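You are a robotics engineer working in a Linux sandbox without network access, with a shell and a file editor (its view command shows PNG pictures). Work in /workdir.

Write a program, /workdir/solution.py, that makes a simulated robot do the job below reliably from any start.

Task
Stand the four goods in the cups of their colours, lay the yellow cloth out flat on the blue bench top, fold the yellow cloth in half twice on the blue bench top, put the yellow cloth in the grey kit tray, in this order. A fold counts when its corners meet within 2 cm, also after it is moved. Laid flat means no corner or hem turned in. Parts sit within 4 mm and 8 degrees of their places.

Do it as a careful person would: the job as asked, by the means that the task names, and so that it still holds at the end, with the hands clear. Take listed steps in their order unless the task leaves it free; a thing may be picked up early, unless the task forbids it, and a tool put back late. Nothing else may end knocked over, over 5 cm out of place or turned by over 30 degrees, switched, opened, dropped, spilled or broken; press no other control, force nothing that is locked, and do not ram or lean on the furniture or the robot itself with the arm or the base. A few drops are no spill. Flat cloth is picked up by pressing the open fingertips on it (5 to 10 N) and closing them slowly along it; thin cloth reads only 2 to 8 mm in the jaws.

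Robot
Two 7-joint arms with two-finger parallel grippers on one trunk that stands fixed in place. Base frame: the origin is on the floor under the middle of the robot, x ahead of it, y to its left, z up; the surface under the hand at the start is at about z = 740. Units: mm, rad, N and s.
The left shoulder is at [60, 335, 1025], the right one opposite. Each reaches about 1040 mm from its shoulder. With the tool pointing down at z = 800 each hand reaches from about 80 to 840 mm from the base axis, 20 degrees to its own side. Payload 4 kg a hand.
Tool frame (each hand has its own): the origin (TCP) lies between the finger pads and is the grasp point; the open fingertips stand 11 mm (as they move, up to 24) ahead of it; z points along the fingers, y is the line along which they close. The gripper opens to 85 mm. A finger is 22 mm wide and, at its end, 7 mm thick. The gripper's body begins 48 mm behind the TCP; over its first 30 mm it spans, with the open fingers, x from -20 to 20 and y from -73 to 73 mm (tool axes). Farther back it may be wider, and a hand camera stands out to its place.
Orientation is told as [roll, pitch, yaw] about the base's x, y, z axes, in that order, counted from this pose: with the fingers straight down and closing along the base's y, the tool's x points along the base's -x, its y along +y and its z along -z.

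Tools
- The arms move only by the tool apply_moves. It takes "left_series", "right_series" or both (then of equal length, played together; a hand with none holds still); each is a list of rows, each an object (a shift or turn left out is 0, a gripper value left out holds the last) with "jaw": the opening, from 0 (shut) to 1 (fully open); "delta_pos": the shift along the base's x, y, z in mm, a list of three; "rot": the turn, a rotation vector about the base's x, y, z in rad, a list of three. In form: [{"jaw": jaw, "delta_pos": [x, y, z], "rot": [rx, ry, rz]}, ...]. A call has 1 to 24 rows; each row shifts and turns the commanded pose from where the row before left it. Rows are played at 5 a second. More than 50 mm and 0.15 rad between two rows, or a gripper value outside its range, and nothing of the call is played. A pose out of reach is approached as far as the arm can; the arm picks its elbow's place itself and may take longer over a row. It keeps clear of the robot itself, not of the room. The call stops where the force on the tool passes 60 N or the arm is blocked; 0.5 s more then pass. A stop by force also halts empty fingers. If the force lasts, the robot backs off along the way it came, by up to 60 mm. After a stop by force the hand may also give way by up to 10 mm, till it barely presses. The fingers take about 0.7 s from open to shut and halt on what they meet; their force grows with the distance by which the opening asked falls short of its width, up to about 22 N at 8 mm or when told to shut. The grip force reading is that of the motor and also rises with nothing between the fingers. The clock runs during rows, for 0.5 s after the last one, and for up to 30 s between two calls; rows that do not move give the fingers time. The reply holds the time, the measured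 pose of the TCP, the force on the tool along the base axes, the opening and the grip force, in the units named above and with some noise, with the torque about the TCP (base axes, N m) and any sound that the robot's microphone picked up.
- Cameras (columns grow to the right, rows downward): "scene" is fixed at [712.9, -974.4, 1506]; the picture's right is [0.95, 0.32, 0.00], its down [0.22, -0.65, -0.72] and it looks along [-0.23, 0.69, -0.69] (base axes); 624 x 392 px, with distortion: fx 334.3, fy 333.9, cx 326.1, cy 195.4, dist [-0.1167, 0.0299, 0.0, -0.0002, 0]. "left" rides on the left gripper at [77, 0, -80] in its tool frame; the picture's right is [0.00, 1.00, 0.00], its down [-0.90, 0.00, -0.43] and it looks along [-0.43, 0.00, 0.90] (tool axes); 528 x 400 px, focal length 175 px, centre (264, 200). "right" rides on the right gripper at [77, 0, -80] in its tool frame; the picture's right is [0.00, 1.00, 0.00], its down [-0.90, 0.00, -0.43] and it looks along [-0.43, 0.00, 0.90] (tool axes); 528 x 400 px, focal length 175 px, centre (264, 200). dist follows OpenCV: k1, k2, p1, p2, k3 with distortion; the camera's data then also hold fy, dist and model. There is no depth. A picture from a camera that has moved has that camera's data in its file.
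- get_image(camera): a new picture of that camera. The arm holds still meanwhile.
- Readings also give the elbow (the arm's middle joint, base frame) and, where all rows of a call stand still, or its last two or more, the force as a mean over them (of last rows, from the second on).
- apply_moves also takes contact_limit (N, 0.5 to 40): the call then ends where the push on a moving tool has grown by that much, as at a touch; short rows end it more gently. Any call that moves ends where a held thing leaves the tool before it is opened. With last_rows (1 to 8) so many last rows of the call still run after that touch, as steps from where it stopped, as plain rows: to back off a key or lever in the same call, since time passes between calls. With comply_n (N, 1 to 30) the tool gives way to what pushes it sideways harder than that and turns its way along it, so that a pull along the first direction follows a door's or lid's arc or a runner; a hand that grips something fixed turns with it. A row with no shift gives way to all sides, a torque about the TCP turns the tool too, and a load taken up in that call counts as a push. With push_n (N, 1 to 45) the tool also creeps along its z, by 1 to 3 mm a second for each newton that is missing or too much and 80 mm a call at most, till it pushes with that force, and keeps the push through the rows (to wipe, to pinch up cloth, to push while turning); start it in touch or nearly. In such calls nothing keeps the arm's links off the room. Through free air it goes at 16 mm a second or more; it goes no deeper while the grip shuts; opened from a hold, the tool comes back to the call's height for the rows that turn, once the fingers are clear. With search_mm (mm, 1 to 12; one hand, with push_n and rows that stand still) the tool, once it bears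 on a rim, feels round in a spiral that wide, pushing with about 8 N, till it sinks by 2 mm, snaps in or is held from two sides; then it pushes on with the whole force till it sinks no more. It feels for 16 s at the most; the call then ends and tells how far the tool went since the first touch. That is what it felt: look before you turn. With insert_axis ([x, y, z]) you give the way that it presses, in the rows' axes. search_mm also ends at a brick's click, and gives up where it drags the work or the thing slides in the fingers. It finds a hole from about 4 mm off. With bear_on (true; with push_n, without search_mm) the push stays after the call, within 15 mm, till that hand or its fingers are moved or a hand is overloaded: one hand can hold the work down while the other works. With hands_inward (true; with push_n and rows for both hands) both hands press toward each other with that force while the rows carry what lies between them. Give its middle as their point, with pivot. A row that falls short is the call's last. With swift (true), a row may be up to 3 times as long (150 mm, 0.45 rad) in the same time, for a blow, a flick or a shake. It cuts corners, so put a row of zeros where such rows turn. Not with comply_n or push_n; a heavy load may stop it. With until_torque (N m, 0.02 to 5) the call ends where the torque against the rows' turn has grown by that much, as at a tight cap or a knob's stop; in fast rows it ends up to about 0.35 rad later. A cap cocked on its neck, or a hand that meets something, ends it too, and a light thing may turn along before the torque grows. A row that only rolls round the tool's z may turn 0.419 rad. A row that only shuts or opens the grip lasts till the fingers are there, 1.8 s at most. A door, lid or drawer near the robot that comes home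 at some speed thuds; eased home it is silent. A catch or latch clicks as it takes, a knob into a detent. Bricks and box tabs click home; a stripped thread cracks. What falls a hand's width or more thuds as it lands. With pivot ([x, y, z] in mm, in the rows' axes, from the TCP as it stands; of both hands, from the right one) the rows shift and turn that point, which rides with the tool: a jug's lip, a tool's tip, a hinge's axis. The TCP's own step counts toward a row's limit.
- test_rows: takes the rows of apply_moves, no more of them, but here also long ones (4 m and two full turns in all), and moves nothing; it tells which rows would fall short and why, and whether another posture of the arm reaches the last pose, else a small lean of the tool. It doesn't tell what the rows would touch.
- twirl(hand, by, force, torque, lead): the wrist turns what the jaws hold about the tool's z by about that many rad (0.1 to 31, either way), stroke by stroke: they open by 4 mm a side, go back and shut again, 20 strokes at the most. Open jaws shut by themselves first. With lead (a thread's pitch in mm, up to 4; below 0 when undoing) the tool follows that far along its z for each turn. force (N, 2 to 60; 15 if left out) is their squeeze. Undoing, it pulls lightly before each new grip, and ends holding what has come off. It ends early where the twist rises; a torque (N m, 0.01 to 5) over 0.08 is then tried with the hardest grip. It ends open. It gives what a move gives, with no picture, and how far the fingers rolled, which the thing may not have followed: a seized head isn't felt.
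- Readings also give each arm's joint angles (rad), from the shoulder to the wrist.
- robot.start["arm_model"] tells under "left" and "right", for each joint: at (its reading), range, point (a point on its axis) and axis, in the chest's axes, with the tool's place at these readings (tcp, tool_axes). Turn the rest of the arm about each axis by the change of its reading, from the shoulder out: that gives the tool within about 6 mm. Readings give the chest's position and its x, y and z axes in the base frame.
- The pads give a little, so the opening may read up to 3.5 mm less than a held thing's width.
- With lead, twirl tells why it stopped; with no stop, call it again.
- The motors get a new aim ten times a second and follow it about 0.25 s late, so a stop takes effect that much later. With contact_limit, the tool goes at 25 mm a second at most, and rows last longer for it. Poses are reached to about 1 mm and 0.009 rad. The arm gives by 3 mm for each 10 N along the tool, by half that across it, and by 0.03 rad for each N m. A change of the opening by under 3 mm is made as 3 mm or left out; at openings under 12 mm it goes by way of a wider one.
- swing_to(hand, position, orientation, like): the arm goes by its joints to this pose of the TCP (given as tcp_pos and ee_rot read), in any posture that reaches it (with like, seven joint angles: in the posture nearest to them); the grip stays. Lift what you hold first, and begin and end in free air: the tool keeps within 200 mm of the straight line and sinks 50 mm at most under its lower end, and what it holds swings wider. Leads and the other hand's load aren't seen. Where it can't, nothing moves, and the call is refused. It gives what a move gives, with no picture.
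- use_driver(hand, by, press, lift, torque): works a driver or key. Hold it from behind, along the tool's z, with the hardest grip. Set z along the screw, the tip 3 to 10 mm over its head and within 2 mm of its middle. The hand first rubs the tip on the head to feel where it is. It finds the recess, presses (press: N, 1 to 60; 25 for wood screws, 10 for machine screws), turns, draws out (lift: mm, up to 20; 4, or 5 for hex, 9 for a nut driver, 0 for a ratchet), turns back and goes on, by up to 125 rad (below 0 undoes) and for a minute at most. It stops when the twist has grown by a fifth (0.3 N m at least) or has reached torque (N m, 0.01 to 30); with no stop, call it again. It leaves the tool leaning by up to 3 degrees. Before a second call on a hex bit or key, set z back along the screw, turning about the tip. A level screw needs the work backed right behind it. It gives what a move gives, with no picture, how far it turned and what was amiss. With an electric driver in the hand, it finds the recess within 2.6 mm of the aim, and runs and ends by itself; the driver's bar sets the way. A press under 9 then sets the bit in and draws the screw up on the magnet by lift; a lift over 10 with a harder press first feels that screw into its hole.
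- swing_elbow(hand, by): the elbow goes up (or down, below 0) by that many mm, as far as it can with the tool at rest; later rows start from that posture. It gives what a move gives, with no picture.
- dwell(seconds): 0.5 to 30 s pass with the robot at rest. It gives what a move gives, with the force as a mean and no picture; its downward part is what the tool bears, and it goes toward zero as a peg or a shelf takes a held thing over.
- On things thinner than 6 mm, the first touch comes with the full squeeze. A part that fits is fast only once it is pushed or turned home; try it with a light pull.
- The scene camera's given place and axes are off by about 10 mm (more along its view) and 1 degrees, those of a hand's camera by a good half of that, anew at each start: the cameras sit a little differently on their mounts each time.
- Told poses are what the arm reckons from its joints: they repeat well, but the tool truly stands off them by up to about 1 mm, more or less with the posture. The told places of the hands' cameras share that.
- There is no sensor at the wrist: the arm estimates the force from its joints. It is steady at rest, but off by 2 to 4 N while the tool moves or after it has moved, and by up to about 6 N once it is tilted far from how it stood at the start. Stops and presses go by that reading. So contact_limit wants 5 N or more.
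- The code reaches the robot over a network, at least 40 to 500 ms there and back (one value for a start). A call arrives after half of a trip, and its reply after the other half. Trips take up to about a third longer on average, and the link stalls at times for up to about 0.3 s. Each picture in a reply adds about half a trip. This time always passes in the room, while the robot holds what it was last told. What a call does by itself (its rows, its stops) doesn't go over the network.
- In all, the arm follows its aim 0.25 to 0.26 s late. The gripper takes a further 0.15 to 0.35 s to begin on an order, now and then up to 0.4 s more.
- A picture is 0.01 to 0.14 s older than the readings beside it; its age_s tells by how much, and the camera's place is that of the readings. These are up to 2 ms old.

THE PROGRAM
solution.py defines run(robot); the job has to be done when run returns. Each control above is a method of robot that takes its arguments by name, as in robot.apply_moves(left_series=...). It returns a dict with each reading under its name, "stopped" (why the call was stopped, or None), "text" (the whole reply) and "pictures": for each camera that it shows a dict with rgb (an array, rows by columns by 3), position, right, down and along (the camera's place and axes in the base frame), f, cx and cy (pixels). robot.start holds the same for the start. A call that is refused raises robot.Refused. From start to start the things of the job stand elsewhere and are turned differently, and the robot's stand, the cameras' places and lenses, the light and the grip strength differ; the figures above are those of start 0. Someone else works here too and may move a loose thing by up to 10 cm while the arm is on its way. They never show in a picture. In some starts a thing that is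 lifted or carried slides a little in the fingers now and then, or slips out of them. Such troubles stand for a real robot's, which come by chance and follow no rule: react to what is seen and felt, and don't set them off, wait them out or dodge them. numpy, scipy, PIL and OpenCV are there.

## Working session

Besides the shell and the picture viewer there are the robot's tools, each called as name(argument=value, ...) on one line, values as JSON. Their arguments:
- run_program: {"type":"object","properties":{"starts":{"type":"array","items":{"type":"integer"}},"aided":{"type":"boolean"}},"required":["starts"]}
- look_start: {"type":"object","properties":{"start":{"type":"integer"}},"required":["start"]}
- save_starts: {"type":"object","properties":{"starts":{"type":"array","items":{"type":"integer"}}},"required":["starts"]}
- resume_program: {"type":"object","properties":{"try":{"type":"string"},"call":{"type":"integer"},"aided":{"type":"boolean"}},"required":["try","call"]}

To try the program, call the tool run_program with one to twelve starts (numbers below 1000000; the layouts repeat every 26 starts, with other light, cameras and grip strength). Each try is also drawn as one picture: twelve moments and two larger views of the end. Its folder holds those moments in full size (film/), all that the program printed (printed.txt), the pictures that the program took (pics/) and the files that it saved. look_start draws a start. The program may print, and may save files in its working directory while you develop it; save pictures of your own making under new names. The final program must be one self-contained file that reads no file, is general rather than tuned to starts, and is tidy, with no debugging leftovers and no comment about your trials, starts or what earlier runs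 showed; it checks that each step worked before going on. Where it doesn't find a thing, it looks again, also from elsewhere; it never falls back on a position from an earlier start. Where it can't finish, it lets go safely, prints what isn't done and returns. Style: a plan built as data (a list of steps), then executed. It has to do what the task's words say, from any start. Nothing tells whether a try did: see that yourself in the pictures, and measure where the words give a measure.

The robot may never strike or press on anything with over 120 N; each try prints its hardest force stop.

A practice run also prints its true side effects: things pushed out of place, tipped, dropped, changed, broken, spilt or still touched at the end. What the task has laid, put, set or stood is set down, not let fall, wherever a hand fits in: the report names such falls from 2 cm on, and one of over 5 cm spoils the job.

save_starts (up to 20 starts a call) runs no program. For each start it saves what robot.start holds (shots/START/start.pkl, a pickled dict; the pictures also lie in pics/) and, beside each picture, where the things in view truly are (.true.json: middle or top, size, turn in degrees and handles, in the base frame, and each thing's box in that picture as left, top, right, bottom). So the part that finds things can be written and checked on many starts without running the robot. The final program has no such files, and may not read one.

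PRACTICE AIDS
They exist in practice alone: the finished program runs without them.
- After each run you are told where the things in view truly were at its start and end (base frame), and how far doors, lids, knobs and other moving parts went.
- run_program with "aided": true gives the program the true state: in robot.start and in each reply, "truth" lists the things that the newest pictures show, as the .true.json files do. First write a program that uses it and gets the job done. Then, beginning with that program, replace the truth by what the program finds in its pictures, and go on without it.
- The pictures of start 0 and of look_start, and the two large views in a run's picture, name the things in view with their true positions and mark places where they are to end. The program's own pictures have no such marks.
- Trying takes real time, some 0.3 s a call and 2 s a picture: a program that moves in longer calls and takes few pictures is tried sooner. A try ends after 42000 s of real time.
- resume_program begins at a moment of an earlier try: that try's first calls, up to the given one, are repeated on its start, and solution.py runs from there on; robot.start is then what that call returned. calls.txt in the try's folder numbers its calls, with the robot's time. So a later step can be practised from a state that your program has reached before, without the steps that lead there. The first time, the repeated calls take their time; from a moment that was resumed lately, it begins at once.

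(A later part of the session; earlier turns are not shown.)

```bash
cd /workdir && cat dev/ed.py && grep -n "def find_tray" -A22 src/6*.py && grep -n "def set_tray" -A10 src/6*.py && grep -n "^GOODS" -A8 src/45*.py && grep -n "def check_cups" -A25 src/6*.py
```

```text
class Ed:
    def __init__(s,p): s.p='/workdir/'+p; s.s=open(s.p).read()
    def rep(s,a,b):
        assert s.s.count(a)==1,(s.s.count(a),a); s.s=s.s.replace(a,b); return s
    def between(s,a,b,new):
        i=s.s.index(a); j=s.s.index(b,i) if b else len(s.s); s.s=s.s[:i]+new+s.s[j:]; return s
    def __enter__(s): return s
    def __exit__(s,t,*a):
        if t is None: open(s.p,'w').write(s.s)
src/60_goods.py:27:def find_tray(job):
src/60_goods.py-28-    """Look at the tray from above and follow it if it has been shifted."""
src/60_goods.py-29-    for z, twist in ((1000.0, 0.3), (930.0, 1.5), (1060.0, 0.9), (950.0, 2.8), (900.0, 0.3)):
src/60_goods.py-30-        middle = job.tray.point(CUP_ROW / 2, 0)
src/60_goods.py-31-        view = job.look_from(CARRIER, viewpoint(CARRIER, middle, z, facing(CARRIER, middle, twist), 0.1))
src/60_goods.py-32-        if see_tray(job, view):
src/60_goods.py-33-            return
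src/60_goods.py-34-        set_tray(job, match_tray(view, job.tray) or job.tray)
src/60_goods.py-35-        if see_tray(job, view):
src/60_goods.py-36-            return
src/60_goods.py-37-    raise Trouble("the tray was not found again")
src/60_goods.py-38-
src/60_goods.py-39-
src/60_goods.py-40-def sight_of(job, view, colour):
src/60_goods.py-41-    return Sight(view, GOODS[colour], job.bench, job.tray)
src/60_goods.py-42-
src/60_goods.py-43-
src/60_goods.py-44-def shows_seated(job, view, colour):
src/60_goods.py-45-    """Whether a picture from the side shows the good upright in its cup: by its body above the rim or,
src/60_goods.py-46-    where little of that shows, by its colour filling the cup's mouth."""
src/60_goods.py-47-    sight, cup = sight_of(job, view, colour), job.tray.cup(colour)
src/60_goods.py-48-    if len(sight.pixels) >= 40:
src/60_goods.py-49-        return sight.left_out(in_cup(job, colour), 2) < 0.1
src/60_goods.py:10:def set_tray(job, tray):
src/60_goods.py-11-    """Note where the tray is, along with the goods that stand in it."""
src/60_goods.py-12-    job.tray = tray
src/60_goods.py-13-    job.goods.update({colour: in_cup(job, colour) for colour in job.seated})
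src/60_goods.py-14-
src/60_goods.py-15-
src/60_goods.py-16-def see_tray(job, view, held=None):
src/60_goods.py-17-    """Update the tray's place from a picture. Returns whether the cups were where they were expected."""
src/60_goods.py-18-    placings = [in_cup(job, colour) for colour in job.seated] + ([held] if held else [])
src/60_goods.py-19-    hidden = sum(silhouette(view, p._replace(foot=p.foot + UP * max(CUP_RIM_Z - p.foot[2], 0))) for p in placings)
src/60_goods.py-20-    tray = refit_tray(view, job.tray, hidden)
6:GOODS = {good.colour: good for good in (
7-    Good("keyboard brush", "orange", [(0, 10.2), (2, 11.2), (42, 11.2)], [(42, 11.0), (52, 11.0), (74, 12.0)], -1, (50, 54)),
8-    Good("swab tube", "purple", [(0, 13.0), (2, 13.5), (78, 13.5)], [(78, 14.5), (92, 14.5)], 1, (54, 62)),
9-    Good("spray bottle", "teal", [(0, 14.5), (2, 16.6), (68, 16.6), (75, 14.2), (80, 10.5)],
10-         [(80, 10.0), (93, 10.0), (94, 7.0), (109, 7.0)], 1, (62, 70)),
11-    Good("air blower", "red", [(0, 16.0), (8, 19.4), (20, 20.4), (40, 20.4), (52, 18.0), (60, 14.5), (66, 7.4)],
12-         [(66, 6.0), (112, 1.6)], -1, (48, 70)))}
13-
14-
src/60_goods.py:89:def check_cups(job):
src/60_goods.py-90-    """Look at the row of cups from the side, note which goods stand in them, and find the others."""
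src/60_goods.py-91-    yaws = job.tray.yaw + np.array([-0.5, -0.15, 0.3, np.pi - 0.5, np.pi, np.pi + 0.5])
src/60_goods.py-92-    poses = [Pose(at(job.tray.point(CUP_ROW, 0) - 70 * along(yaw), TRAVEL_Z + 20), tool(yaw), JAW_MAX) for yaw in yaws]
src/60_goods.py-93-    seated = set()
src/60_goods.py-94-    for pose in [pose for pose in poses if ease(CARRIER, pose.pos, pose.rot) > 0 and job.wall_gap(pose) > 15][:3]:
src/60_goods.py-95-        view = job.look_from(CARRIER, pose)
src/60_goods.py-96-        if not see_tray(job, view):
src/60_goods.py-97-            find_tray(job)
src/60_goods.py-98-        seated |= {colour for colour in GOODS if shows_seated(job, view, colour)}
src/60_goods.py-99-        debug("check", seated)
src/60_goods.py-100-        if job.seated <= seated:
src/60_goods.py-101-            break
src/60_goods.py-102-    job.seated = seated
src/60_goods.py-103-    job.lost -= seated
src/60_goods.py-104-    job.upset -= seated
src/60_goods.py-105-    set_tray(job, job.tray)
src/60_goods.py-106-    find_goods(job, set(GOODS) - seated, job.views[-3:])
```

```bash
cd /workdir && cat src/64_goods_move.py && grep -n "##" runs/097_start137/dbg.txt | head -20 | cut -c1-170; grep -n "##" runs/097_start130/dbg.txt | head -8 | cut -c1-170
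```

```text
# ---------------------------------------------------------------- standing the goods in their cups

class Load:
    """A good in the fingers."""

    def __init__(self, job, placing):
        self.job, self.good, self.grip, self.gripped = job, placing.good, job.pose(CARRIER), placing
        self.slid = 0.0

    def at(self, pose=None):
        return self.gripped.carried(self.grip, pose or self.job.pose(CARRIER))

    @property
    def held(self):
        return self.job.arms.opening(CARRIER) > girth(self.good)

    def locate(self, view):
        """Find from a picture how the good has slid in the fingers, down and along the pads.
        Returns by how much it has sunk, and whether it still sits well."""
        placing, here = self.at(), self.job.pose(CARRIER)
        sight = sight_of(self.job, view, self.good.colour)
        if not sight or sight.misfit(placing) < 0.06:
            return 0.0, True
        sideways = unit(np.cross(here.rot[:, 1], UP))
        options = []
        for down, aside in itertools.product(np.arange(0.0, np.clip(placing.foot[2] - BENCH_Z, 1, 60), 2.0), np.arange(-18.0, 19, 6)):
            moved = placing._replace(foot=placing.foot - down * UP + aside * sideways)
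            options.append((sight.misfit(moved) + 0.0015 * down + 0.008 * abs(aside), down, aside, moved))
        misfit, down, aside, moved = min(options, key=lambda option: option[0])
        debug("slide", down, aside, sight.misfit(placing), misfit, here.jaw)
        if down <= 6 and not aside:
            return 0.0, misfit < 0.3
        self.gripped = moved.carried(here, self.grip)
        self.slid += down
        return down, misfit < 0.3 and self.slid < 20 and not aside

    def check(self):
        """Look at the good in the fingers, and raise the hand by as much as it has sunk. Returns the picture."""
        job = self.job
        view = job.look(CARRIER)
        if not self.held:
            raise Trouble("it slipped out of the fingers")
        sunk, sits_well = self.locate(view)
        if sunk:
            job.go({CARRIER: Pose(job.arms.pos(CARRIER) + sunk * UP), "step": 13})
        if not sits_well:
            raise Trouble("it slid in the fingers")
        return view

    def lower(self, floor):
        """Lower the good until it bears on something. Returns how far above the floor it then seems to be."""
        def gap():
            return self.at().cloud()[:, 2].min() - floor

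        for _ in range(3):
            before = gap()
            touched = self.job.arms.move({CARRIER: Pose(self.job.arms.pos(CARRIER) - UP * (before + 6 + self.slid)), "step": 5},
                                         contact_limit=6.0)
            if not self.held:
                raise Trouble("it slipped out of the fingers")
            if gap() < 3 or not touched or before - gap() < 1.5:
                break
        return gap()


def take(job, transfer):
    """Close in on the good, checking its place on the way, and grip it. Returns None if it was not there."""
    placing, pick = transfer.placing, transfer.pick
    good = placing.good
    stations = [above(pick), pick]
    if placing.upright and pick.rot[2, 0] > 0.1:
        # Pitched like this, the camera would look straight down on the good's head and miss its body.
        rot = tool(yaw_of(pick.rot))
        stations.insert(0, drawn_in(CARRIER, above(Pose(pick.pos + 25 * rot[:, 0], rot, pick.jaw))))
    view = job.look_from(CARRIER, stations[0])
    for index in range(len(stations)):
        view = job.look(CARRIER) if index else view
        seen = refit_good(sight_of(job, view, good.colour), placing)
        debug("seen", seen and seen.foot, bare_share(view, placing))
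        if seen and norm(seen.middle - placing.middle) < 7 and seen.axis @ placing.axis > 0.99:
            if abs(unit(view.eye - placing.middle) @ placing.axis) < 0.96:
                stations = [station._replace(pos=station.pos + seen.middle - placing.middle) for station in stations]
                placing = seen
        elif seen or bare_share(view, placing) > 0.25:
            job.go(job.rise(CARRIER))
            find_goods(job, [good.colour], [view])
            return None
        goal = stations[min(index + 1, len(stations) - 1)]
        if norm(goal.pos - job.arms.pos(CARRIER)) > 1.2:
            job.go({CARRIER: Pose(at(goal.pos, max(job.arms.pos(CARRIER)[2], goal.pos[2])), goal.rot)},
                   {CARRIER: goal, "step": 25}, {})
    job.go({CARRIER: Pose(jaw=2 * girth(good) + 6)}, {CARRIER: Pose(jaw=0.0), "rows": 3})
    here = job.pose(CARRIER)
    closing = here.rot[:, 1]
    load = Load(job, Placing(good, placing.foot - closing * (closing @ (placing.foot - here.pos)),
                             unit(placing.axis - closing * (closing @ placing.axis))))
    if not load.held:
        raise Trouble("the fingers missed it")
    return load


def carry(job, load, path):
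    """Take the load through the poses of a path. Where it would push the tray if it slid down, it is checked
    at short intervals. Returns the last picture."""
    points, slid = job.obstacles(load.good.colour)[:, :2], load.slid
    risky = [np.linalg.norm(points[:, None] - load.at(pose).cloud()[::5, :2], axis=2).min() < 7 for pose in path]
    part = []
    for index, pose in enumerate(path, 1):
        part.append({CARRIER: pose._replace(pos=pose.pos + (load.slid - slid) * UP)})
        if index == len(path) or risky[index] and len(part) > 1:
            job.go(*part, {})
            view, part = load.check(), []
    return view


def put_down(job, load, transfer):
    """Carry the load to where the transfer ends and set it down there."""
    view = carry(job, load, carry_path(job, load.at(), transfer))
    if not transfer.into_cup:
        load.lower(BENCH_Z)
        return
    if not see_tray(job, view, load.at()):
        raise Trouble("the cups are not where they were")
    here = job.pose(CARRIER)
    rot = turn(np.cross(load.at().axis, UP)) @ here.rot
    shift = in_cup(job, load.good.colour).point(34.0) - load.at(Pose(here.pos, rot)).foot
    legs = [{CARRIER: Pose(here.pos + at(shift, max(shift[2], 0.0)), rot), "step": 13}]
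    carry(job, load, job.arms.trace(legs)[CARRIER][1:])
    gap = load.lower(TRAY_FLOOR_Z)
    debug("gap", gap, job.arms.force(CARRIER))
    if 7 < gap < 30:
        job.arms.move({CARRIER: Pose(), "rows": 3}, push_n=6.0, search_mm=5.0, insert_axis=[0.0, 0.0, -1.0])
        gap = load.at().foot[2] - TRAY_FLOOR_Z
        debug("searched", gap)
    if gap > 15:
        raise Trouble("it does not go into its cup")


def set_aside(job, load):
    """Set a good that is still in the fingers down on the nearest bare place, on the bench or in the tray's bay."""
    load.locate(job.look(CARRIER))
    here, cloud = job.pose(CARRIER), load.at().cloud()
    points = np.concatenate([job.obstacles(load.good.colour), job.heap])
    high = here.pos + UP * max(TRAY_RIM_Z + 12 - cloud[:, 2].min(), 0.0)
    shifts = np.stack(np.meshgrid(*[np.arange(-150.0, 151, 10)] * 2, [0.0]), -1).reshape(-1, 3)

    def is_free(shift):
        low = here._replace(pos=here.pos + shift - UP * (cloud[:, 2].min() - TRAY_FLOOR_Z), jaw=wide(load.good))
        return (np.linalg.norm(points[:, None, :2] - (cloud[::5] + shift)[:, :2], axis=2).min() > 16
                and job.bench.margins(cloud + shift).min() > 35 and pose_merit(job, low, points) >= 0
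                and all(hand_gap(here._replace(pos=high + share * shift), points) > 1 for share in (0.25, 0.5, 0.75)))

    shift = next(filter(is_free, sorted(shifts, key=norm)), np.zeros(3))
    debug("aside", shift)
    if shift.any():
        job.go({CARRIER: Pose(high), "step": 13}, {CARRIER: Pose(high + shift), "step": 13}, {})
    load.lower(TRAY_FLOOR_Z if job.tray.distance(load.at().middle) < 0 else BENCH_Z)


def let_go(job, opening):
    """Open the fingers, gently at first, and lift the hand away."""
    job.go({CARRIER: Pose(jaw=min(job.arms.opening(CARRIER) + 12, opening)), "rows": 3}, {CARRIER: Pose(jaw=opening), "rows": 2})
    job.go({**job.rise(CARRIER), "step": 30})


def free_carrier(job):
    """Set down a good that is still in the fingers, aside or else where it is, and lift the hand away."""
    load, job.load = job.load, None
    for set_down in (set_aside, lambda *_: load.lower(BENCH_Z)):
        with contextlib.suppress(Trouble):
            if load and load.held:
                set_down(job, load)
            break
    with contextlib.suppress(Trouble):
        let_go(job, wide(load.good) if load else min(job.arms.opening(CARRIER) + 12, JAW_MAX))
    job.unwind()


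def move_good(job, transfer):
    """Carry out a transfer; after a mishap, free the hand and look where things are."""
    good = transfer.placing.good
    try:
        job.load = take(job, transfer)
        if job.load:
            debug("held", job.load.at().foot, job.load.grip.jaw)
            put_down(job, job.load, transfer)
            job.goods[good.colour], job.load = job.load.at(), None
            let_go(job, transfer.put.jaw)
            view = job.look(CARRIER)
            if not transfer.into_cup:
                find_goods(job, [good.colour], [view])
                return
            job.seated.add(good.colour)
            if not shows_seated(job, view, good.colour):
                job.upset.add(good.colour)
                check_cups(job)
    except Trouble as trouble:
        note(f"The {good.name} needs another try: {trouble}.")
        free_carrier(job)
        job.views.clear()
        job.upset.add(good.colour)
        check_cups(job)


def stand_goods(job):
    """Stand every good in its cup, shortest first where the others leave room for it."""
    job.go({"left": job.resting("left")})
    find_goods(job, set(GOODS) - job.seated, job.views[-8:])
    fruitless = 0
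    for _ in range(14):
        transfers = []
        waiting = [colour for colour in GOODS if colour not in job.lost | job.seated]
        # A good that lies about may be in the others' way, so it comes first.
        for colour in sorted(waiting, key=lambda colour: job.goods[colour].upright):
            transfers.append(plan_transfer(job, job.goods[colour]))
            if transfers[-1].merit > -80:
                break
        transfer = max(transfers, key=lambda option: option.merit, default=None)
        if transfer and transfer.merit > -145:
            debug("plan", transfer.placing.good.colour, transfer.placing.foot, transfer.placing.axis, transfer.into_cup, transfer.merit, transfer.pick.pos, transfer.pick.rot[:, 2], yaw_of(transfer.pick.rot), yaw_of(transfer.put.rot))
            move_good(job, transfer)
        else:
            check_cups(job)
            fruitless += 1
            if len(job.seated) == len(GOODS):
                return
            if fruitless > 2:
                break
    raise Trouble("not in its cup: " + ", ".join(GOODS[colour].name for colour in GOODS if colour not in job.seated))
17:## Done: find the bench and the tray.
110:## The spray bottle needs another try: stopped in row 3 (right hand): the held thing left the tool; the commanded pose is now the measured one.
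174:## The spray bottle needs another try: stopped in row 4 (right hand): the held thing left the tool; the commanded pose is now the measured one.
210:## The spray bottle needs another try: it slid in the fingers.
251:## The spray bottle needs another try: it slid in the fingers.
289:## The spray bottle needs another try: it slid in the fingers.
329:## The spray bottle needs another try: it slid in the fingers.
371:## The spray bottle needs another try: it slid in the fingers.
411:## The spray bottle needs another try: it slid in the fingers.
450:## The spray bottle needs another try: it slid in the fingers.
492:## The spray bottle needs another try: it slid in the fingers.
532:## The spray bottle needs another try: it slid in the fingers.
552:## goods failed not in its cup: spray bottle, air blower
555:## Done: stand the four goods in their cups.
558:## seen call 394 [[606, 317, 741], [676, 259, 741], [599, 291, 755], [711, 452, 741]] [91, 85, 197, 171, 30, 196] open 0.19 top 811.00 err 197/196
564:## hold 394 {'left': [707.5, 427.0, -2.6, 48.0]} span 0.00 lay [547.09 400.  ] [-0.  1.] 490 tip slack 0.00 land
577:## seen call 405 [[549, 197, 741], [632, 65, 754], [418, 226, 741], [553, 384, 741]] [156, 268, 208, 187, 134, 329] open 0.42 top 771.00 err 329/329
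583:## hold 405 {'left': [533.4, 409.2, -1.94, 48.0], 'right': [569.3, 103.3, 4.27, 36.0]} span 308.03 lay [457.09 140.  ] [-1.  0.] 340 length slack 0.00 land
594:## seen call 414 [[610, 116, 741], [507, -54, 745], [534, 151, 741], [454, 283, 743]] [199, 207, 154, 229, 84, 341] open 0.37 top 773.00 err 341/341
600:## hold 414 {'left': [579.8, 119.1, 3.06, 48.0]} span 0.00 lay [547.09 400.  ] [-0.  1.] 490 tip slack 0.00 land
15:## Done: find the bench and the tray.
41:## The keyboard brush needs another try: it slid in the fingers.
168:## The air blower needs another try: stopped in row 3 (right hand): the held thing left the tool; the commanded pose is now the measured one.
202:## The air blower needs another try: stopped in row 7 (right hand): the held thing left the tool; the commanded pose is now the measured one.
229:## The air blower needs another try: stopped in row 5 (right hand): the held thing left the tool; the commanded pose is now the measured one.
314:## Done: stand the four goods in their cups.
317:## seen call 230 [[528, 75, 741], [626, 55, 741], [534, 49, 741], [510, 249, 741]] [100, 92, 201, 175, 27, 226] open 0.24 top 803.00 err 226/226
322:## hold 230 {'left': [504.6, 221.0, 1.43, 48.0]} span 0.00 lay [456.9 270. ] [-0.  1.] 490 tip slack 0.00 land
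```

```bash
cd /workdir && wc -l src/*.py && cat src/76_fold.py
```

```text
    74 src/10_head.py
   221 src/20_arms.py
   124 src/30_views.py
   186 src/40_scene.py
   168 src/45_goods_seen.py
   203 src/50_job.py
   106 src/60_goods.py
   166 src/62_goods_plan.py
   229 src/64_goods_move.py
   143 src/70_cloth_seen.py
   293 src/72_cloth_hands.py
   157 src/73_smooth.py
   191 src/74_spread.py
   356 src/76_fold.py
    49 src/90_plan.py
  2666 total
# ---------------------------------------------------------------- folding the cloth and stowing it

PLEAT = 19.0    # height of the pleat by which the cloth is lifted for the first fold
# All layers of the folded cloth are taken by their faces, at a corner that sticks out over the bench's near edge.
OVERHANG = {CLOTH: 21.0, CLOTH / 2: 26.0}    # by the length of the cloth; much farther and the corner droops
FEED = 19.0     # it is slid on by this much once a finger lies under it
SKEW = -0.38    # the cloth is turned by this much, so that its other near corner stays on the bench
SLOPE = 0.9        # the right hand lies this far over, with its fingers pointing left
SLOPING_PLACE = np.array([470.0, -330.0])    # here it can be laid over and set upright without its wrist passing straight
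# The way of the hands in the second fold: share of the distance, height, share of the half turn, slack between them.
ARCH = [(0.03, 22, 0.03, 3), (0.15, 65, 0.2, 8), (0.33, 102, 0.38, 12), (0.5, 115, 0.52, 12),
        (0.68, 102, 0.66, 12), (0.84, 68, 0.82, 8), (0.95, 32, 0.97, 4), (1.0, 14, 1.0, 2)]
# The way of the hand to the tray and into it: distance along the cloth's diagonal, height, roll.
# Hanging cloth curls toward its underside, so it is laid upside down and its flanks fall open. Its tip then leans ahead,
# and is swept back along the tray's floor before the hand goes down.
ASCENT = [(15, 45, 0.3), (70, 130, 0.9), (130, 255, 1.3)]
DESCENT = [(262, 255, 1.3), (262, 190, 1.3), (180, 181, 1.35), (148, 150, 1.5), (95, 106, 1.9), (42, 60, 2.5), (0, 11, np.pi)]


class Sheet(namedtuple("Sheet", "near_open far_open far_crease near_crease")):
    """The corners of folded cloth that lies with its last crease on the left."""

    @classmethod
    def seen(cls, job):
        side, axis = job.crease, -across(job.crease)
        tips = [job.cloth.tips[job.cloth.corner_toward(a * axis + b * side)] for a, b in ((1, -1), (1, 1), (-1, 1))]
        return cls(job.cloth.points[np.argmin(job.cloth.points @ (axis + side))], *tips)

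    @classmethod
    def planned(cls, job, y, length):
        corner, axis = np.array([job.bench.near - OVERHANG[length], y]), along(SKEW)
        return cls(*(corner + a * length * axis + b * CLOTH / 2 * across(axis) for a, b in ((0, 0), (1, 0), (1, 1), (0, 1))))

    @property
    def axis(self):
        return unit(self.far_open + self.far_crease - self.near_open - self.near_crease)

    def fed(self, distance):
        return Sheet(*(np.array(self) - distance * self.axis))

    @property
    def middle(self):
        return np.mean(self, 0)

    def bite(self, bench):
        """Where the tip of the finger under the overhanging corner belongs."""
        x = bench.near - 15
        return np.array([x, self.near_open[1] + (x - self.near_open[0]) * np.tan(heading(self.axis)) + VAR["bite"]])

    def crease_grip(self, outline=None):
        """The grip in which one finger stands on the cloth while the other sweeps the crease up against it, and its pose.
        That finger holds the better the less the hand leans."""
        side, point = across(self.axis), self.near_crease + VAR["inset"] * self.axis
        if outline:
            offsets = outline.points - point
            point = point + side * (offsets[np.abs(offsets @ self.axis) < 11] @ side).max()
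        w = VAR["bitel"] + VAR["gap"]
        grip = Grip(point + (w / 2 - VAR["bitel"]) * side, heading(self.axis) + np.pi, w, -w / 2 * side)
        return grip, reaching("left", at(grip.xy, BENCH_Z + 6), grip.yaw, grip.opening, level=True, closest=VAR["closest"])


def aslant(tip, jaw, yaw=np.pi, way=np.pi / 2, slope=SLOPE):
    """The pose with the fingers sloping down toward a heading, and the tip of the lower finger's pad at tip."""
    rot = tool(yaw, 0.0, slope * along(way))
    return Pose(tip + jaw / 2 * rot[:, 1] * np.sign(rot[2, 1]) - fingertip(jaw) * rot[:, 2], rot, jaw)


def check_folds(outline, length, leeway=0.0):
    """Layers that do not lie on each other make the outline too large or ragged, and crumpled ones too small."""
    excess = np.sort(np.linalg.norm(np.roll(outline.tips, -1, 0) - outline.tips, axis=1)) - np.repeat([CLOTH / 2, length], 2)
    debug("size?", outline.spread, excess, outline.corner_gaps, outline.raggedness)
    if max(excess.max() - 16, -25 - excess.min(), outline.corner_gaps.max() - 17) > leeway + VAR["lee"] * (length < CLOTH):
        raise Spoilt("the folds are uneven")


def plan_first_fold(job):
    """The lift by both ends of the cloth's middle line, or None if the arms cannot make it. The half that comes
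    to lie below has the longer way round the bend at the fingers, and gets an allowance for it."""
    sides = np.roll(job.cloth.frame, -1, 0) - job.cloth.frame
    grips = side_grips(job.cloth, int(abs(sides[0, 1]) > abs(sides[1, 1])), 0.5, 12.0, 2 * PLEAT)
    hold, lay, comfort = best_hold(job, grips, lambda _: plan_drags(job, CLOTH, CLOTH / 2 - PLEAT + 15, [15]))
    hold = Hold({hand: grip._replace(xy=grip.xy + 2 * across(along(hold.heading))) for hand, grip in hold.grips.items()})
    return Lift("fold", hold, lay) if comfort >= 0 else None


def fold_once(job):
    """Lift the cloth so that it hangs in two equal halves, lay it down like that, and check its new size."""
    lift = is_square(job.cloth) and plan_first_fold(job)
    if not lift:
        raise Spoilt("the cloth does not lie ready")
    _, hold, lay = lift
    debug_hold(hold, lay)
    if not pinch(job, hold, 9.0 + 4 * job.missed_folds):
        job.missed_folds += 1
        raise Spoilt("the fingers missed the cloth")
    hold = Hold({hand: grip._replace(xy=job.arms.tip(hand)[:2]) for hand, grip in hold.grips.items()})
    hang_and_lay(job, hold, lay)
    open_hands(job, dict.fromkeys(HANDS, 28 * lay.direction), 50.0)
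    job.go({hand: Pose(job.arms.pos(hand) + at(SIDE[hand] * 50 * along(lay.heading), 50.0)) for hand in HANDS})
    job.cloth_place, job.crease = lay.end - 55 * lay.direction, lay.direction
    look_at_cloth(job, "folded")
    check_folds(job.cloth, CLOTH)


def slide_path(job, grips, goal, angle):
    """The poses of hands that press on the cloth while its middle goes to the goal and it turns by the angle."""
    middle = job.cloth.middle
    return [{hand: reaching(hand, at(middle + share * (goal - middle) + turned(grip.xy - middle, share * angle), BENCH_Z + 7),
                            grip.yaw + share * angle, grip.opening, level=True) for hand, grip in grips.items()}
            for share in np.linspace(0, 1, 2 + int(abs(angle) / 0.27))]


def plan_slide(job, goals, angle):
    """The goal, preferably the first, and the path that suit the arms best. Long cloth buckles if one hand turns it
    or pushes much of it ahead, so it is turned by two hands and slid by its leading part."""
    def comfort(option):
        goal, path = option
        corners = goal + turned(job.cloth.frame - middle, angle)
        limits = [60.0 + 10 * ("left" in path[0]), 3 * clearance(job, [*path[0].values(), *path[-1].values()]),
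                  3 * cloth_room(job, corners + [60, 0]).min() + 80]
        limits += [roll_room(hand, [poses[hand] for poses in path]) for hand in path[0]]
        limits += [2 * arm_gap(poses) for poses in path if len(poses) == 2]
        return min(limits) - 200 * max(slant(pose) for poses in path for pose in poses.values()) - 0.05 * norm(goal - goals[0])

    middle, axis, long = job.cloth.middle, across(job.crease), job.cloth.spread > 0.37
    if long and angle:
        spots = [dict(zip(HANDS, (middle + reach * axis, middle - reach * axis))) for reach in (102, -102)]
    else:
        spots = [{hand: middle + long * 40 * (unit(goals[0] - middle) @ axis) ** 3 * axis} for hand in HANDS]
    holds = [{hand: Grip(xy, heading(job.crease) + flip, 76.0) for (hand, xy), flip in zip(spot.items(), flips)}
             for spot in spots for flips in itertools.product((0, np.pi), repeat=len(spot))]
    return max(((goal, slide_path(job, grips, goal, angle)) for goal in goals for grips in holds), key=comfort)


def press_along(job, path):
    """Press the open fingertips on the cloth just below them, and slide it along the path."""
    push = push_reading(job, path[0], VAR["slide"])
    job.go({**dict.fromkeys(path[0], Pose()), "rows": 8}, push_n=push)
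    sunk = {hand: (job.arms.tip(hand)[2] - BENCH_Z - 7) * UP for hand in path[0]}
    job.go(*({**{hand: Pose(pose.pos + sunk[hand], pose.rot) for hand, pose in poses.items()}, "step": 15, "rows": 3}
             for poses in path[1:]), {}, push_n=push)
    job.draw_back({hand: Pose(job.arms.pos(hand) + 60 * UP) for hand in path[0]})


def slide_cloth(job, goals, angle):
    """Slide the folded cloth, as it is, to one of the goals, turning it by the angle."""
    job.cloth_place, path = plan_slide(job, goals, angle)
    approach(job, path[0], path[-1])
    press_along(job, path)
    look_at_cloth(job, "turned")
    job.crease = job.cloth.side_point(job.cloth.side_toward(-turned(job.crease, 0.9 * angle)))[1]


def present_corner(job, length, comfort):
    """Slide the cloth until its open corner overhangs the bench's edge, at the place that the function comfort rates best.
    Returns its corners and how far it remains to be fed."""
    goal = max((Sheet.planned(job, y, length) for y in np.arange(0.0, 270, 10)), key=comfort)
    for _ in range(6):
        check_folds(job.cloth, length, 10.0)
        sheet = Sheet.seen(job)
        angle, shift = wrap(SKEW - heading(sheet.axis)), goal.near_open - sheet.near_open
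        debug("present", angle, shift, comfort(goal))
        if abs(angle) > 0.12:
            places = [goal.middle + [x, y] for x in (25, 75, 125) for y in (0, -40)]
            slide_cloth(job, places, np.clip(angle + np.copysign(0.04, angle), -1.9, 1.9))
        elif not -6 < shift[0] < 11 or abs(shift[1]) > 15:
            slide_cloth(job, [job.cloth.middle + shift + 3 * unit(shift)], 0.0)
        else:
            return sheet, FEED - shift[0]
    raise Trouble("the cloth could not be slid to the bench's edge")


def glance(job, sheet):
    """Trace the cloth again while the right hand stays at its corner."""
    job.go({"left": overhead(sheet.middle, 440)}, {})
    job.cloth = trace_cloth(job.look("left"))[0] or job.cloth


def feed_corner(job, sheet, distance):
    """Slide the cloth farther out over the edge with the left hand. Returns its corners; the far ones show how far it went."""
    for _ in range(3):
        spot = sheet.near_open + 100 * sheet.axis + 100 * across(sheet.axis)
        path = [{"left": reaching("left", at(spot - way * sheet.axis, BENCH_Z + 7), heading(sheet.axis) + np.pi, 76.0, level=True)}
                for way in (0, distance + 3)]
        job.go(hovering(path[0]))
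        lower_hands(job, path[0])
        press_along(job, path)
        glance(job, sheet)
        seen = Sheet.seen(job)
        way = (sheet.far_open - seen.far_open) @ sheet.axis
        debug("fed", distance, way, seen.near_open - sheet.fed(way).near_open)
        sheet, distance = seen._replace(near_open=sheet.fed(way).near_open), distance - way
        if distance < 6:
            break
    return sheet


def take_corner(job, sheet, feed, thickness):
    """Pass the right hand's lower finger under the overhanging corner from the side, feed the cloth out over it and shut
    the fingers, whose opening tells whether they hold all layers. Returns where the cloth's corners were last."""
    def pose(x, y, z, jaw=66.0):
        return aslant(at(bite + [x, y], BENCH_Z + z), jaw)

    bite = sheet.bite(job.bench)
    job.shift(PARKED)
    high = above(pose(-7, -58, 30))
    job.go(*job.travel("right", high._replace(pos=at(SLOPING_PLACE, high.pos[2]))),
           {"right": Pose(np.maximum(high.pos, [420, -np.inf, 0]))}, {"right": high})
    way = [(-7, -58, 30, 48), (-7, -58, -26, 15), (-7, -3, -26, 12), (-5, -1, -17, 10), (0, 0, VAR["rest"], 10)]
    job.go(*({"right": pose(x, y, z), "step": step} for x, y, z, step in way))
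    debug_look(job, "", "under")
    sheet = feed_corner(job, sheet, feed)
    debug_look(job, "right", "fed")
    job.go(*({"right": pose(0, 0, 3, jaw), "step": 10} for jaw in np.linspace(66.0, 0.0, 6)), {"rows": 4})
    debug_look(job, "right", "taken")
    if not thickness < job.arms.opening("right") < 18:
        leave_corner(job, 3.0)
        raise Trouble("the fingers missed the corner")
    return sheet


def take_crease(job, sheet):
    """Pinch the end of the halved cloth's crease with the left hand."""
    for push in VAR["pushes"]:
        grip, pose = sheet.crease_grip(job.cloth)
        job.go(hovering({"left": pose}))
        lower_hands(job, {"left": pose})
        if gather(job, {"left": grip}, push):
            debug_look(job, "left", "pinched")
            return
        glance(job, sheet)
    leave_corner(job, 3.0)
    raise Trouble("the fingers missed the crease")


def loosen(job, hand):
    """Open a sloping hand a little, without moving its lower finger. Returns where the hand is then."""
    closing = job.arms.rot(hand)[:, 1]
    here = job.arms.pos(hand) + 7 * closing * np.sign(closing[2])
    job.go({hand: Pose(here, None, job.arms.opening(hand) + 14)}, {"rows": 3})
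    return here


def leave_corner(job, rise):
    """Open the right hand and draw its lower finger out, level or rising by the rise."""
    debug_look(job, "right", "down")
    here, back = loosen(job, "right"), -unit(job.arms.rot("right")[:2, 2])
    job.draw_back({"right": Pose(here + at((30 - 0.4 * rise) * back, rise)), "step": 10})
    job.draw_back({"right": Pose(here + at(35 * back, 90.0))})
    job.go(job.rise("right"))


def arch_legs(job, sheet, starts):
    """The legs on which the hands take the near corners from these places over to the far ones, turning them upside down."""
    side, skew = across(sheet.axis), heading(sheet.axis)
    veer, trips = max(2 * skew, -0.6), {}
    for hand, (near, far) in zip(HANDS, ((sheet.near_crease, sheet.far_crease), (sheet.near_open, sheet.far_open))):
        trips[hand] = ((near + far - 2 * starts[hand]) @ unit(far - near) + VAR["trip"]) * unit(far - near)
    legs = []
    for share, height, rolled, slack in ARCH:
        slack *= VAR["slack"]
        left, right = (at(starts[hand] + share * trips[hand] - SIDE[hand] * slack / 2 * side, BENCH_Z + height) for hand in HANDS)
        legs.append({"left": reaching("left", left + VAR["leftz"] * UP, skew + (1 + 0.9 * rolled) * np.pi, 0.0, -np.interp(share, (0, 0.33, 0.68, 0.95), (0, 0.45, 0.45, VAR["splay"])) * side),
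                     "right": aslant(right, 0.0, np.pi - rolled * (np.pi - veer), np.pi / 2 + rolled * veer), "step": 20})
    return legs


def corner_comfort(job, sheet):
    """How well the right hand can take the overhanging corner; of good places, those nearer to the tray are better."""
    poses = [aslant(at(sheet.bite(job.bench) + [-12, y], BENCH_Z), 50.0) for y in (-55, 0)]
    room = cloth_room(job, np.array(sheet) + [70, 0]).min()
    return min(15.0, 3 * room, 3 * clearance(job, poses), *(ease("right", pose.pos, pose.rot) for pose in poses)) - 0.02 * sheet.near_open[1]


def arch_comfort(job, sheet):
    """How well the hands can make the second fold; the left one pinches best when it stands upright."""
    grip, pose = sheet.fed(FEED).crease_grip()
    legs = arch_legs(job, sheet.fed(FEED), {"left": grip.xy + grip.draw, "right": sheet.bite(job.bench)})
    limits = [corner_comfort(job, sheet), 3 * clearance(job, [leg[hand] for leg in legs for hand in HANDS])]
    limits += [ease(hand, *leg[hand][:2]) + 30 for leg in legs for hand in HANDS]
    return min(limits) - 60 * slant(pose)


def fold_again(job):
    """Take both near corners, carry them over and lay them on the far ones."""
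    sheet, feed = present_corner(job, CLOTH, lambda sheet: arch_comfort(job, sheet))
    sheet = take_corner(job, sheet, feed, 1.9)
    side = across(sheet.axis)
    take_crease(job, sheet)
    job.go(*arch_legs(job, sheet, {hand: job.arms.tip(hand)[:2] for hand in HANDS}), {})
    if len(holding(job)) < 2:
        raise Spoilt("the cloth slipped out of the fingers")
    debug_look(job, "left", "down")
    here = loosen(job, "left")
    job.draw_back({"left": Pose(here + at(VAR["flop"] * side, VAR["flopz"])), "step": 10})
    job.draw_back({"left": Pose(here + at((10 + VAR["flop"]) * side, 90.0))})
    leave_corner(job, 3.0)
    job.go({"right": Pose(at(SLOPING_PLACE, job.arms.pos("right")[2]))})
    job.cloth_place, job.crease = sheet.middle + CLOTH / 4 * sheet.axis, -sheet.axis
    look_at_cloth(job, "folded")
    check_folds(job.cloth, CLOTH / 2)


def stow_legs(job, sheet, yaw, slope):
    """The legs on which the right hand lifts the folded cloth by its corner, lets it hang with the fingers at a slope,
    and lays it in the tray with its diagonal at the yaw."""
    tip = sheet.bite(job.bench)
    diagonal = unit(sheet.far_crease - tip)
    way = yaw - np.pi / 2 + heading(diagonal)
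    end = job.tray.point(CLOTH_BAY, 0) - norm(sheet.middle - tip) * along(yaw) + 10 * along(way)
    poses = [aslant(at(tip + ahead * diagonal, BENCH_Z + height), 0.0, np.pi - roll, np.pi / 2, np.interp(height, (45, 255), (SLOPE, slope)))
             for ahead, height, roll in ASCENT]
    poses += [aslant(at(end + back * along(yaw), TRAY_FLOOR_Z + height), 0.0, way + np.pi / 2 - roll, way, np.interp(height, (30, 205), (0.6, slope)))
              for back, height, roll in DESCENT]
    return [{"right": pose, "step": 25} for pose in poses]


def plan_stow(job, sheet):
    """Of the legs that the arm can make, those with the steepest slope: it lets the cloth hang most freely."""
    def comfort(legs):
        poses = job.arms.trace(legs)["right"][2::2]
        return min(0.0, roll_room("right", poses), 3 * clearance(job, [leg["right"] for leg in legs[3:]]) + 30,
                   *(ease("right", pose.pos, pose.rot) for pose in poses))

    return max((stow_legs(job, sheet, job.tray.yaw + np.pi / 4 + k * np.pi / 2, slope)
                for slope in (1.1, 0.85, 0.6) for k in (1, 2, 3, 0)), key=comfort)


def carry_to_tray(job):
    """Take the folded cloth by its four corners together, lift it and lay it in the tray's bay."""
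    sheet, feed = present_corner(job, CLOTH / 2, lambda sheet: corner_comfort(job, sheet))
    job.shift(PARKED)
    find_tray(job)
    sheet = take_corner(job, sheet, feed, 3.1)
    job.go({"left": PARKED["left"]})
    legs = plan_stow(job, sheet)
    job.go(*legs[:4], {"rows": 3})
    debug_look(job, "right left", "hanging")
    if "right" not in holding(job):
        raise Spoilt("the cloth slipped out of the fingers")
    job.cloth_place = job.tray.point(CLOTH_BAY, 0)
    job.go(*legs[4:], {})
    leave_corner(job, 28.0)
    job.go({"right": legs[3]["right"]._replace(jaw=None)})


def stow_cloth(job):
    """Put the folded cloth in the tray, and check that all of it lies there, still folded."""
    if job.tray.distance(job.cloth.middle) > 0:
        carry_to_tray(job)
    bay = job.tray.point(CLOTH_BAY, 0)
    outline, _ = trace_cloth(job.look_from("right", viewpoint("right", bay, 930.0, facing("right", bay, 0.5))), TRAY_FLOOR_Z + 5)
    debug_tell(job, "stowed", outline)
    if not outline or job.tray.distance(outline.points).max() > 0:
        raise Spoilt("the cloth is not all in the tray")
    check_folds(outline, CLOTH / 2)
```

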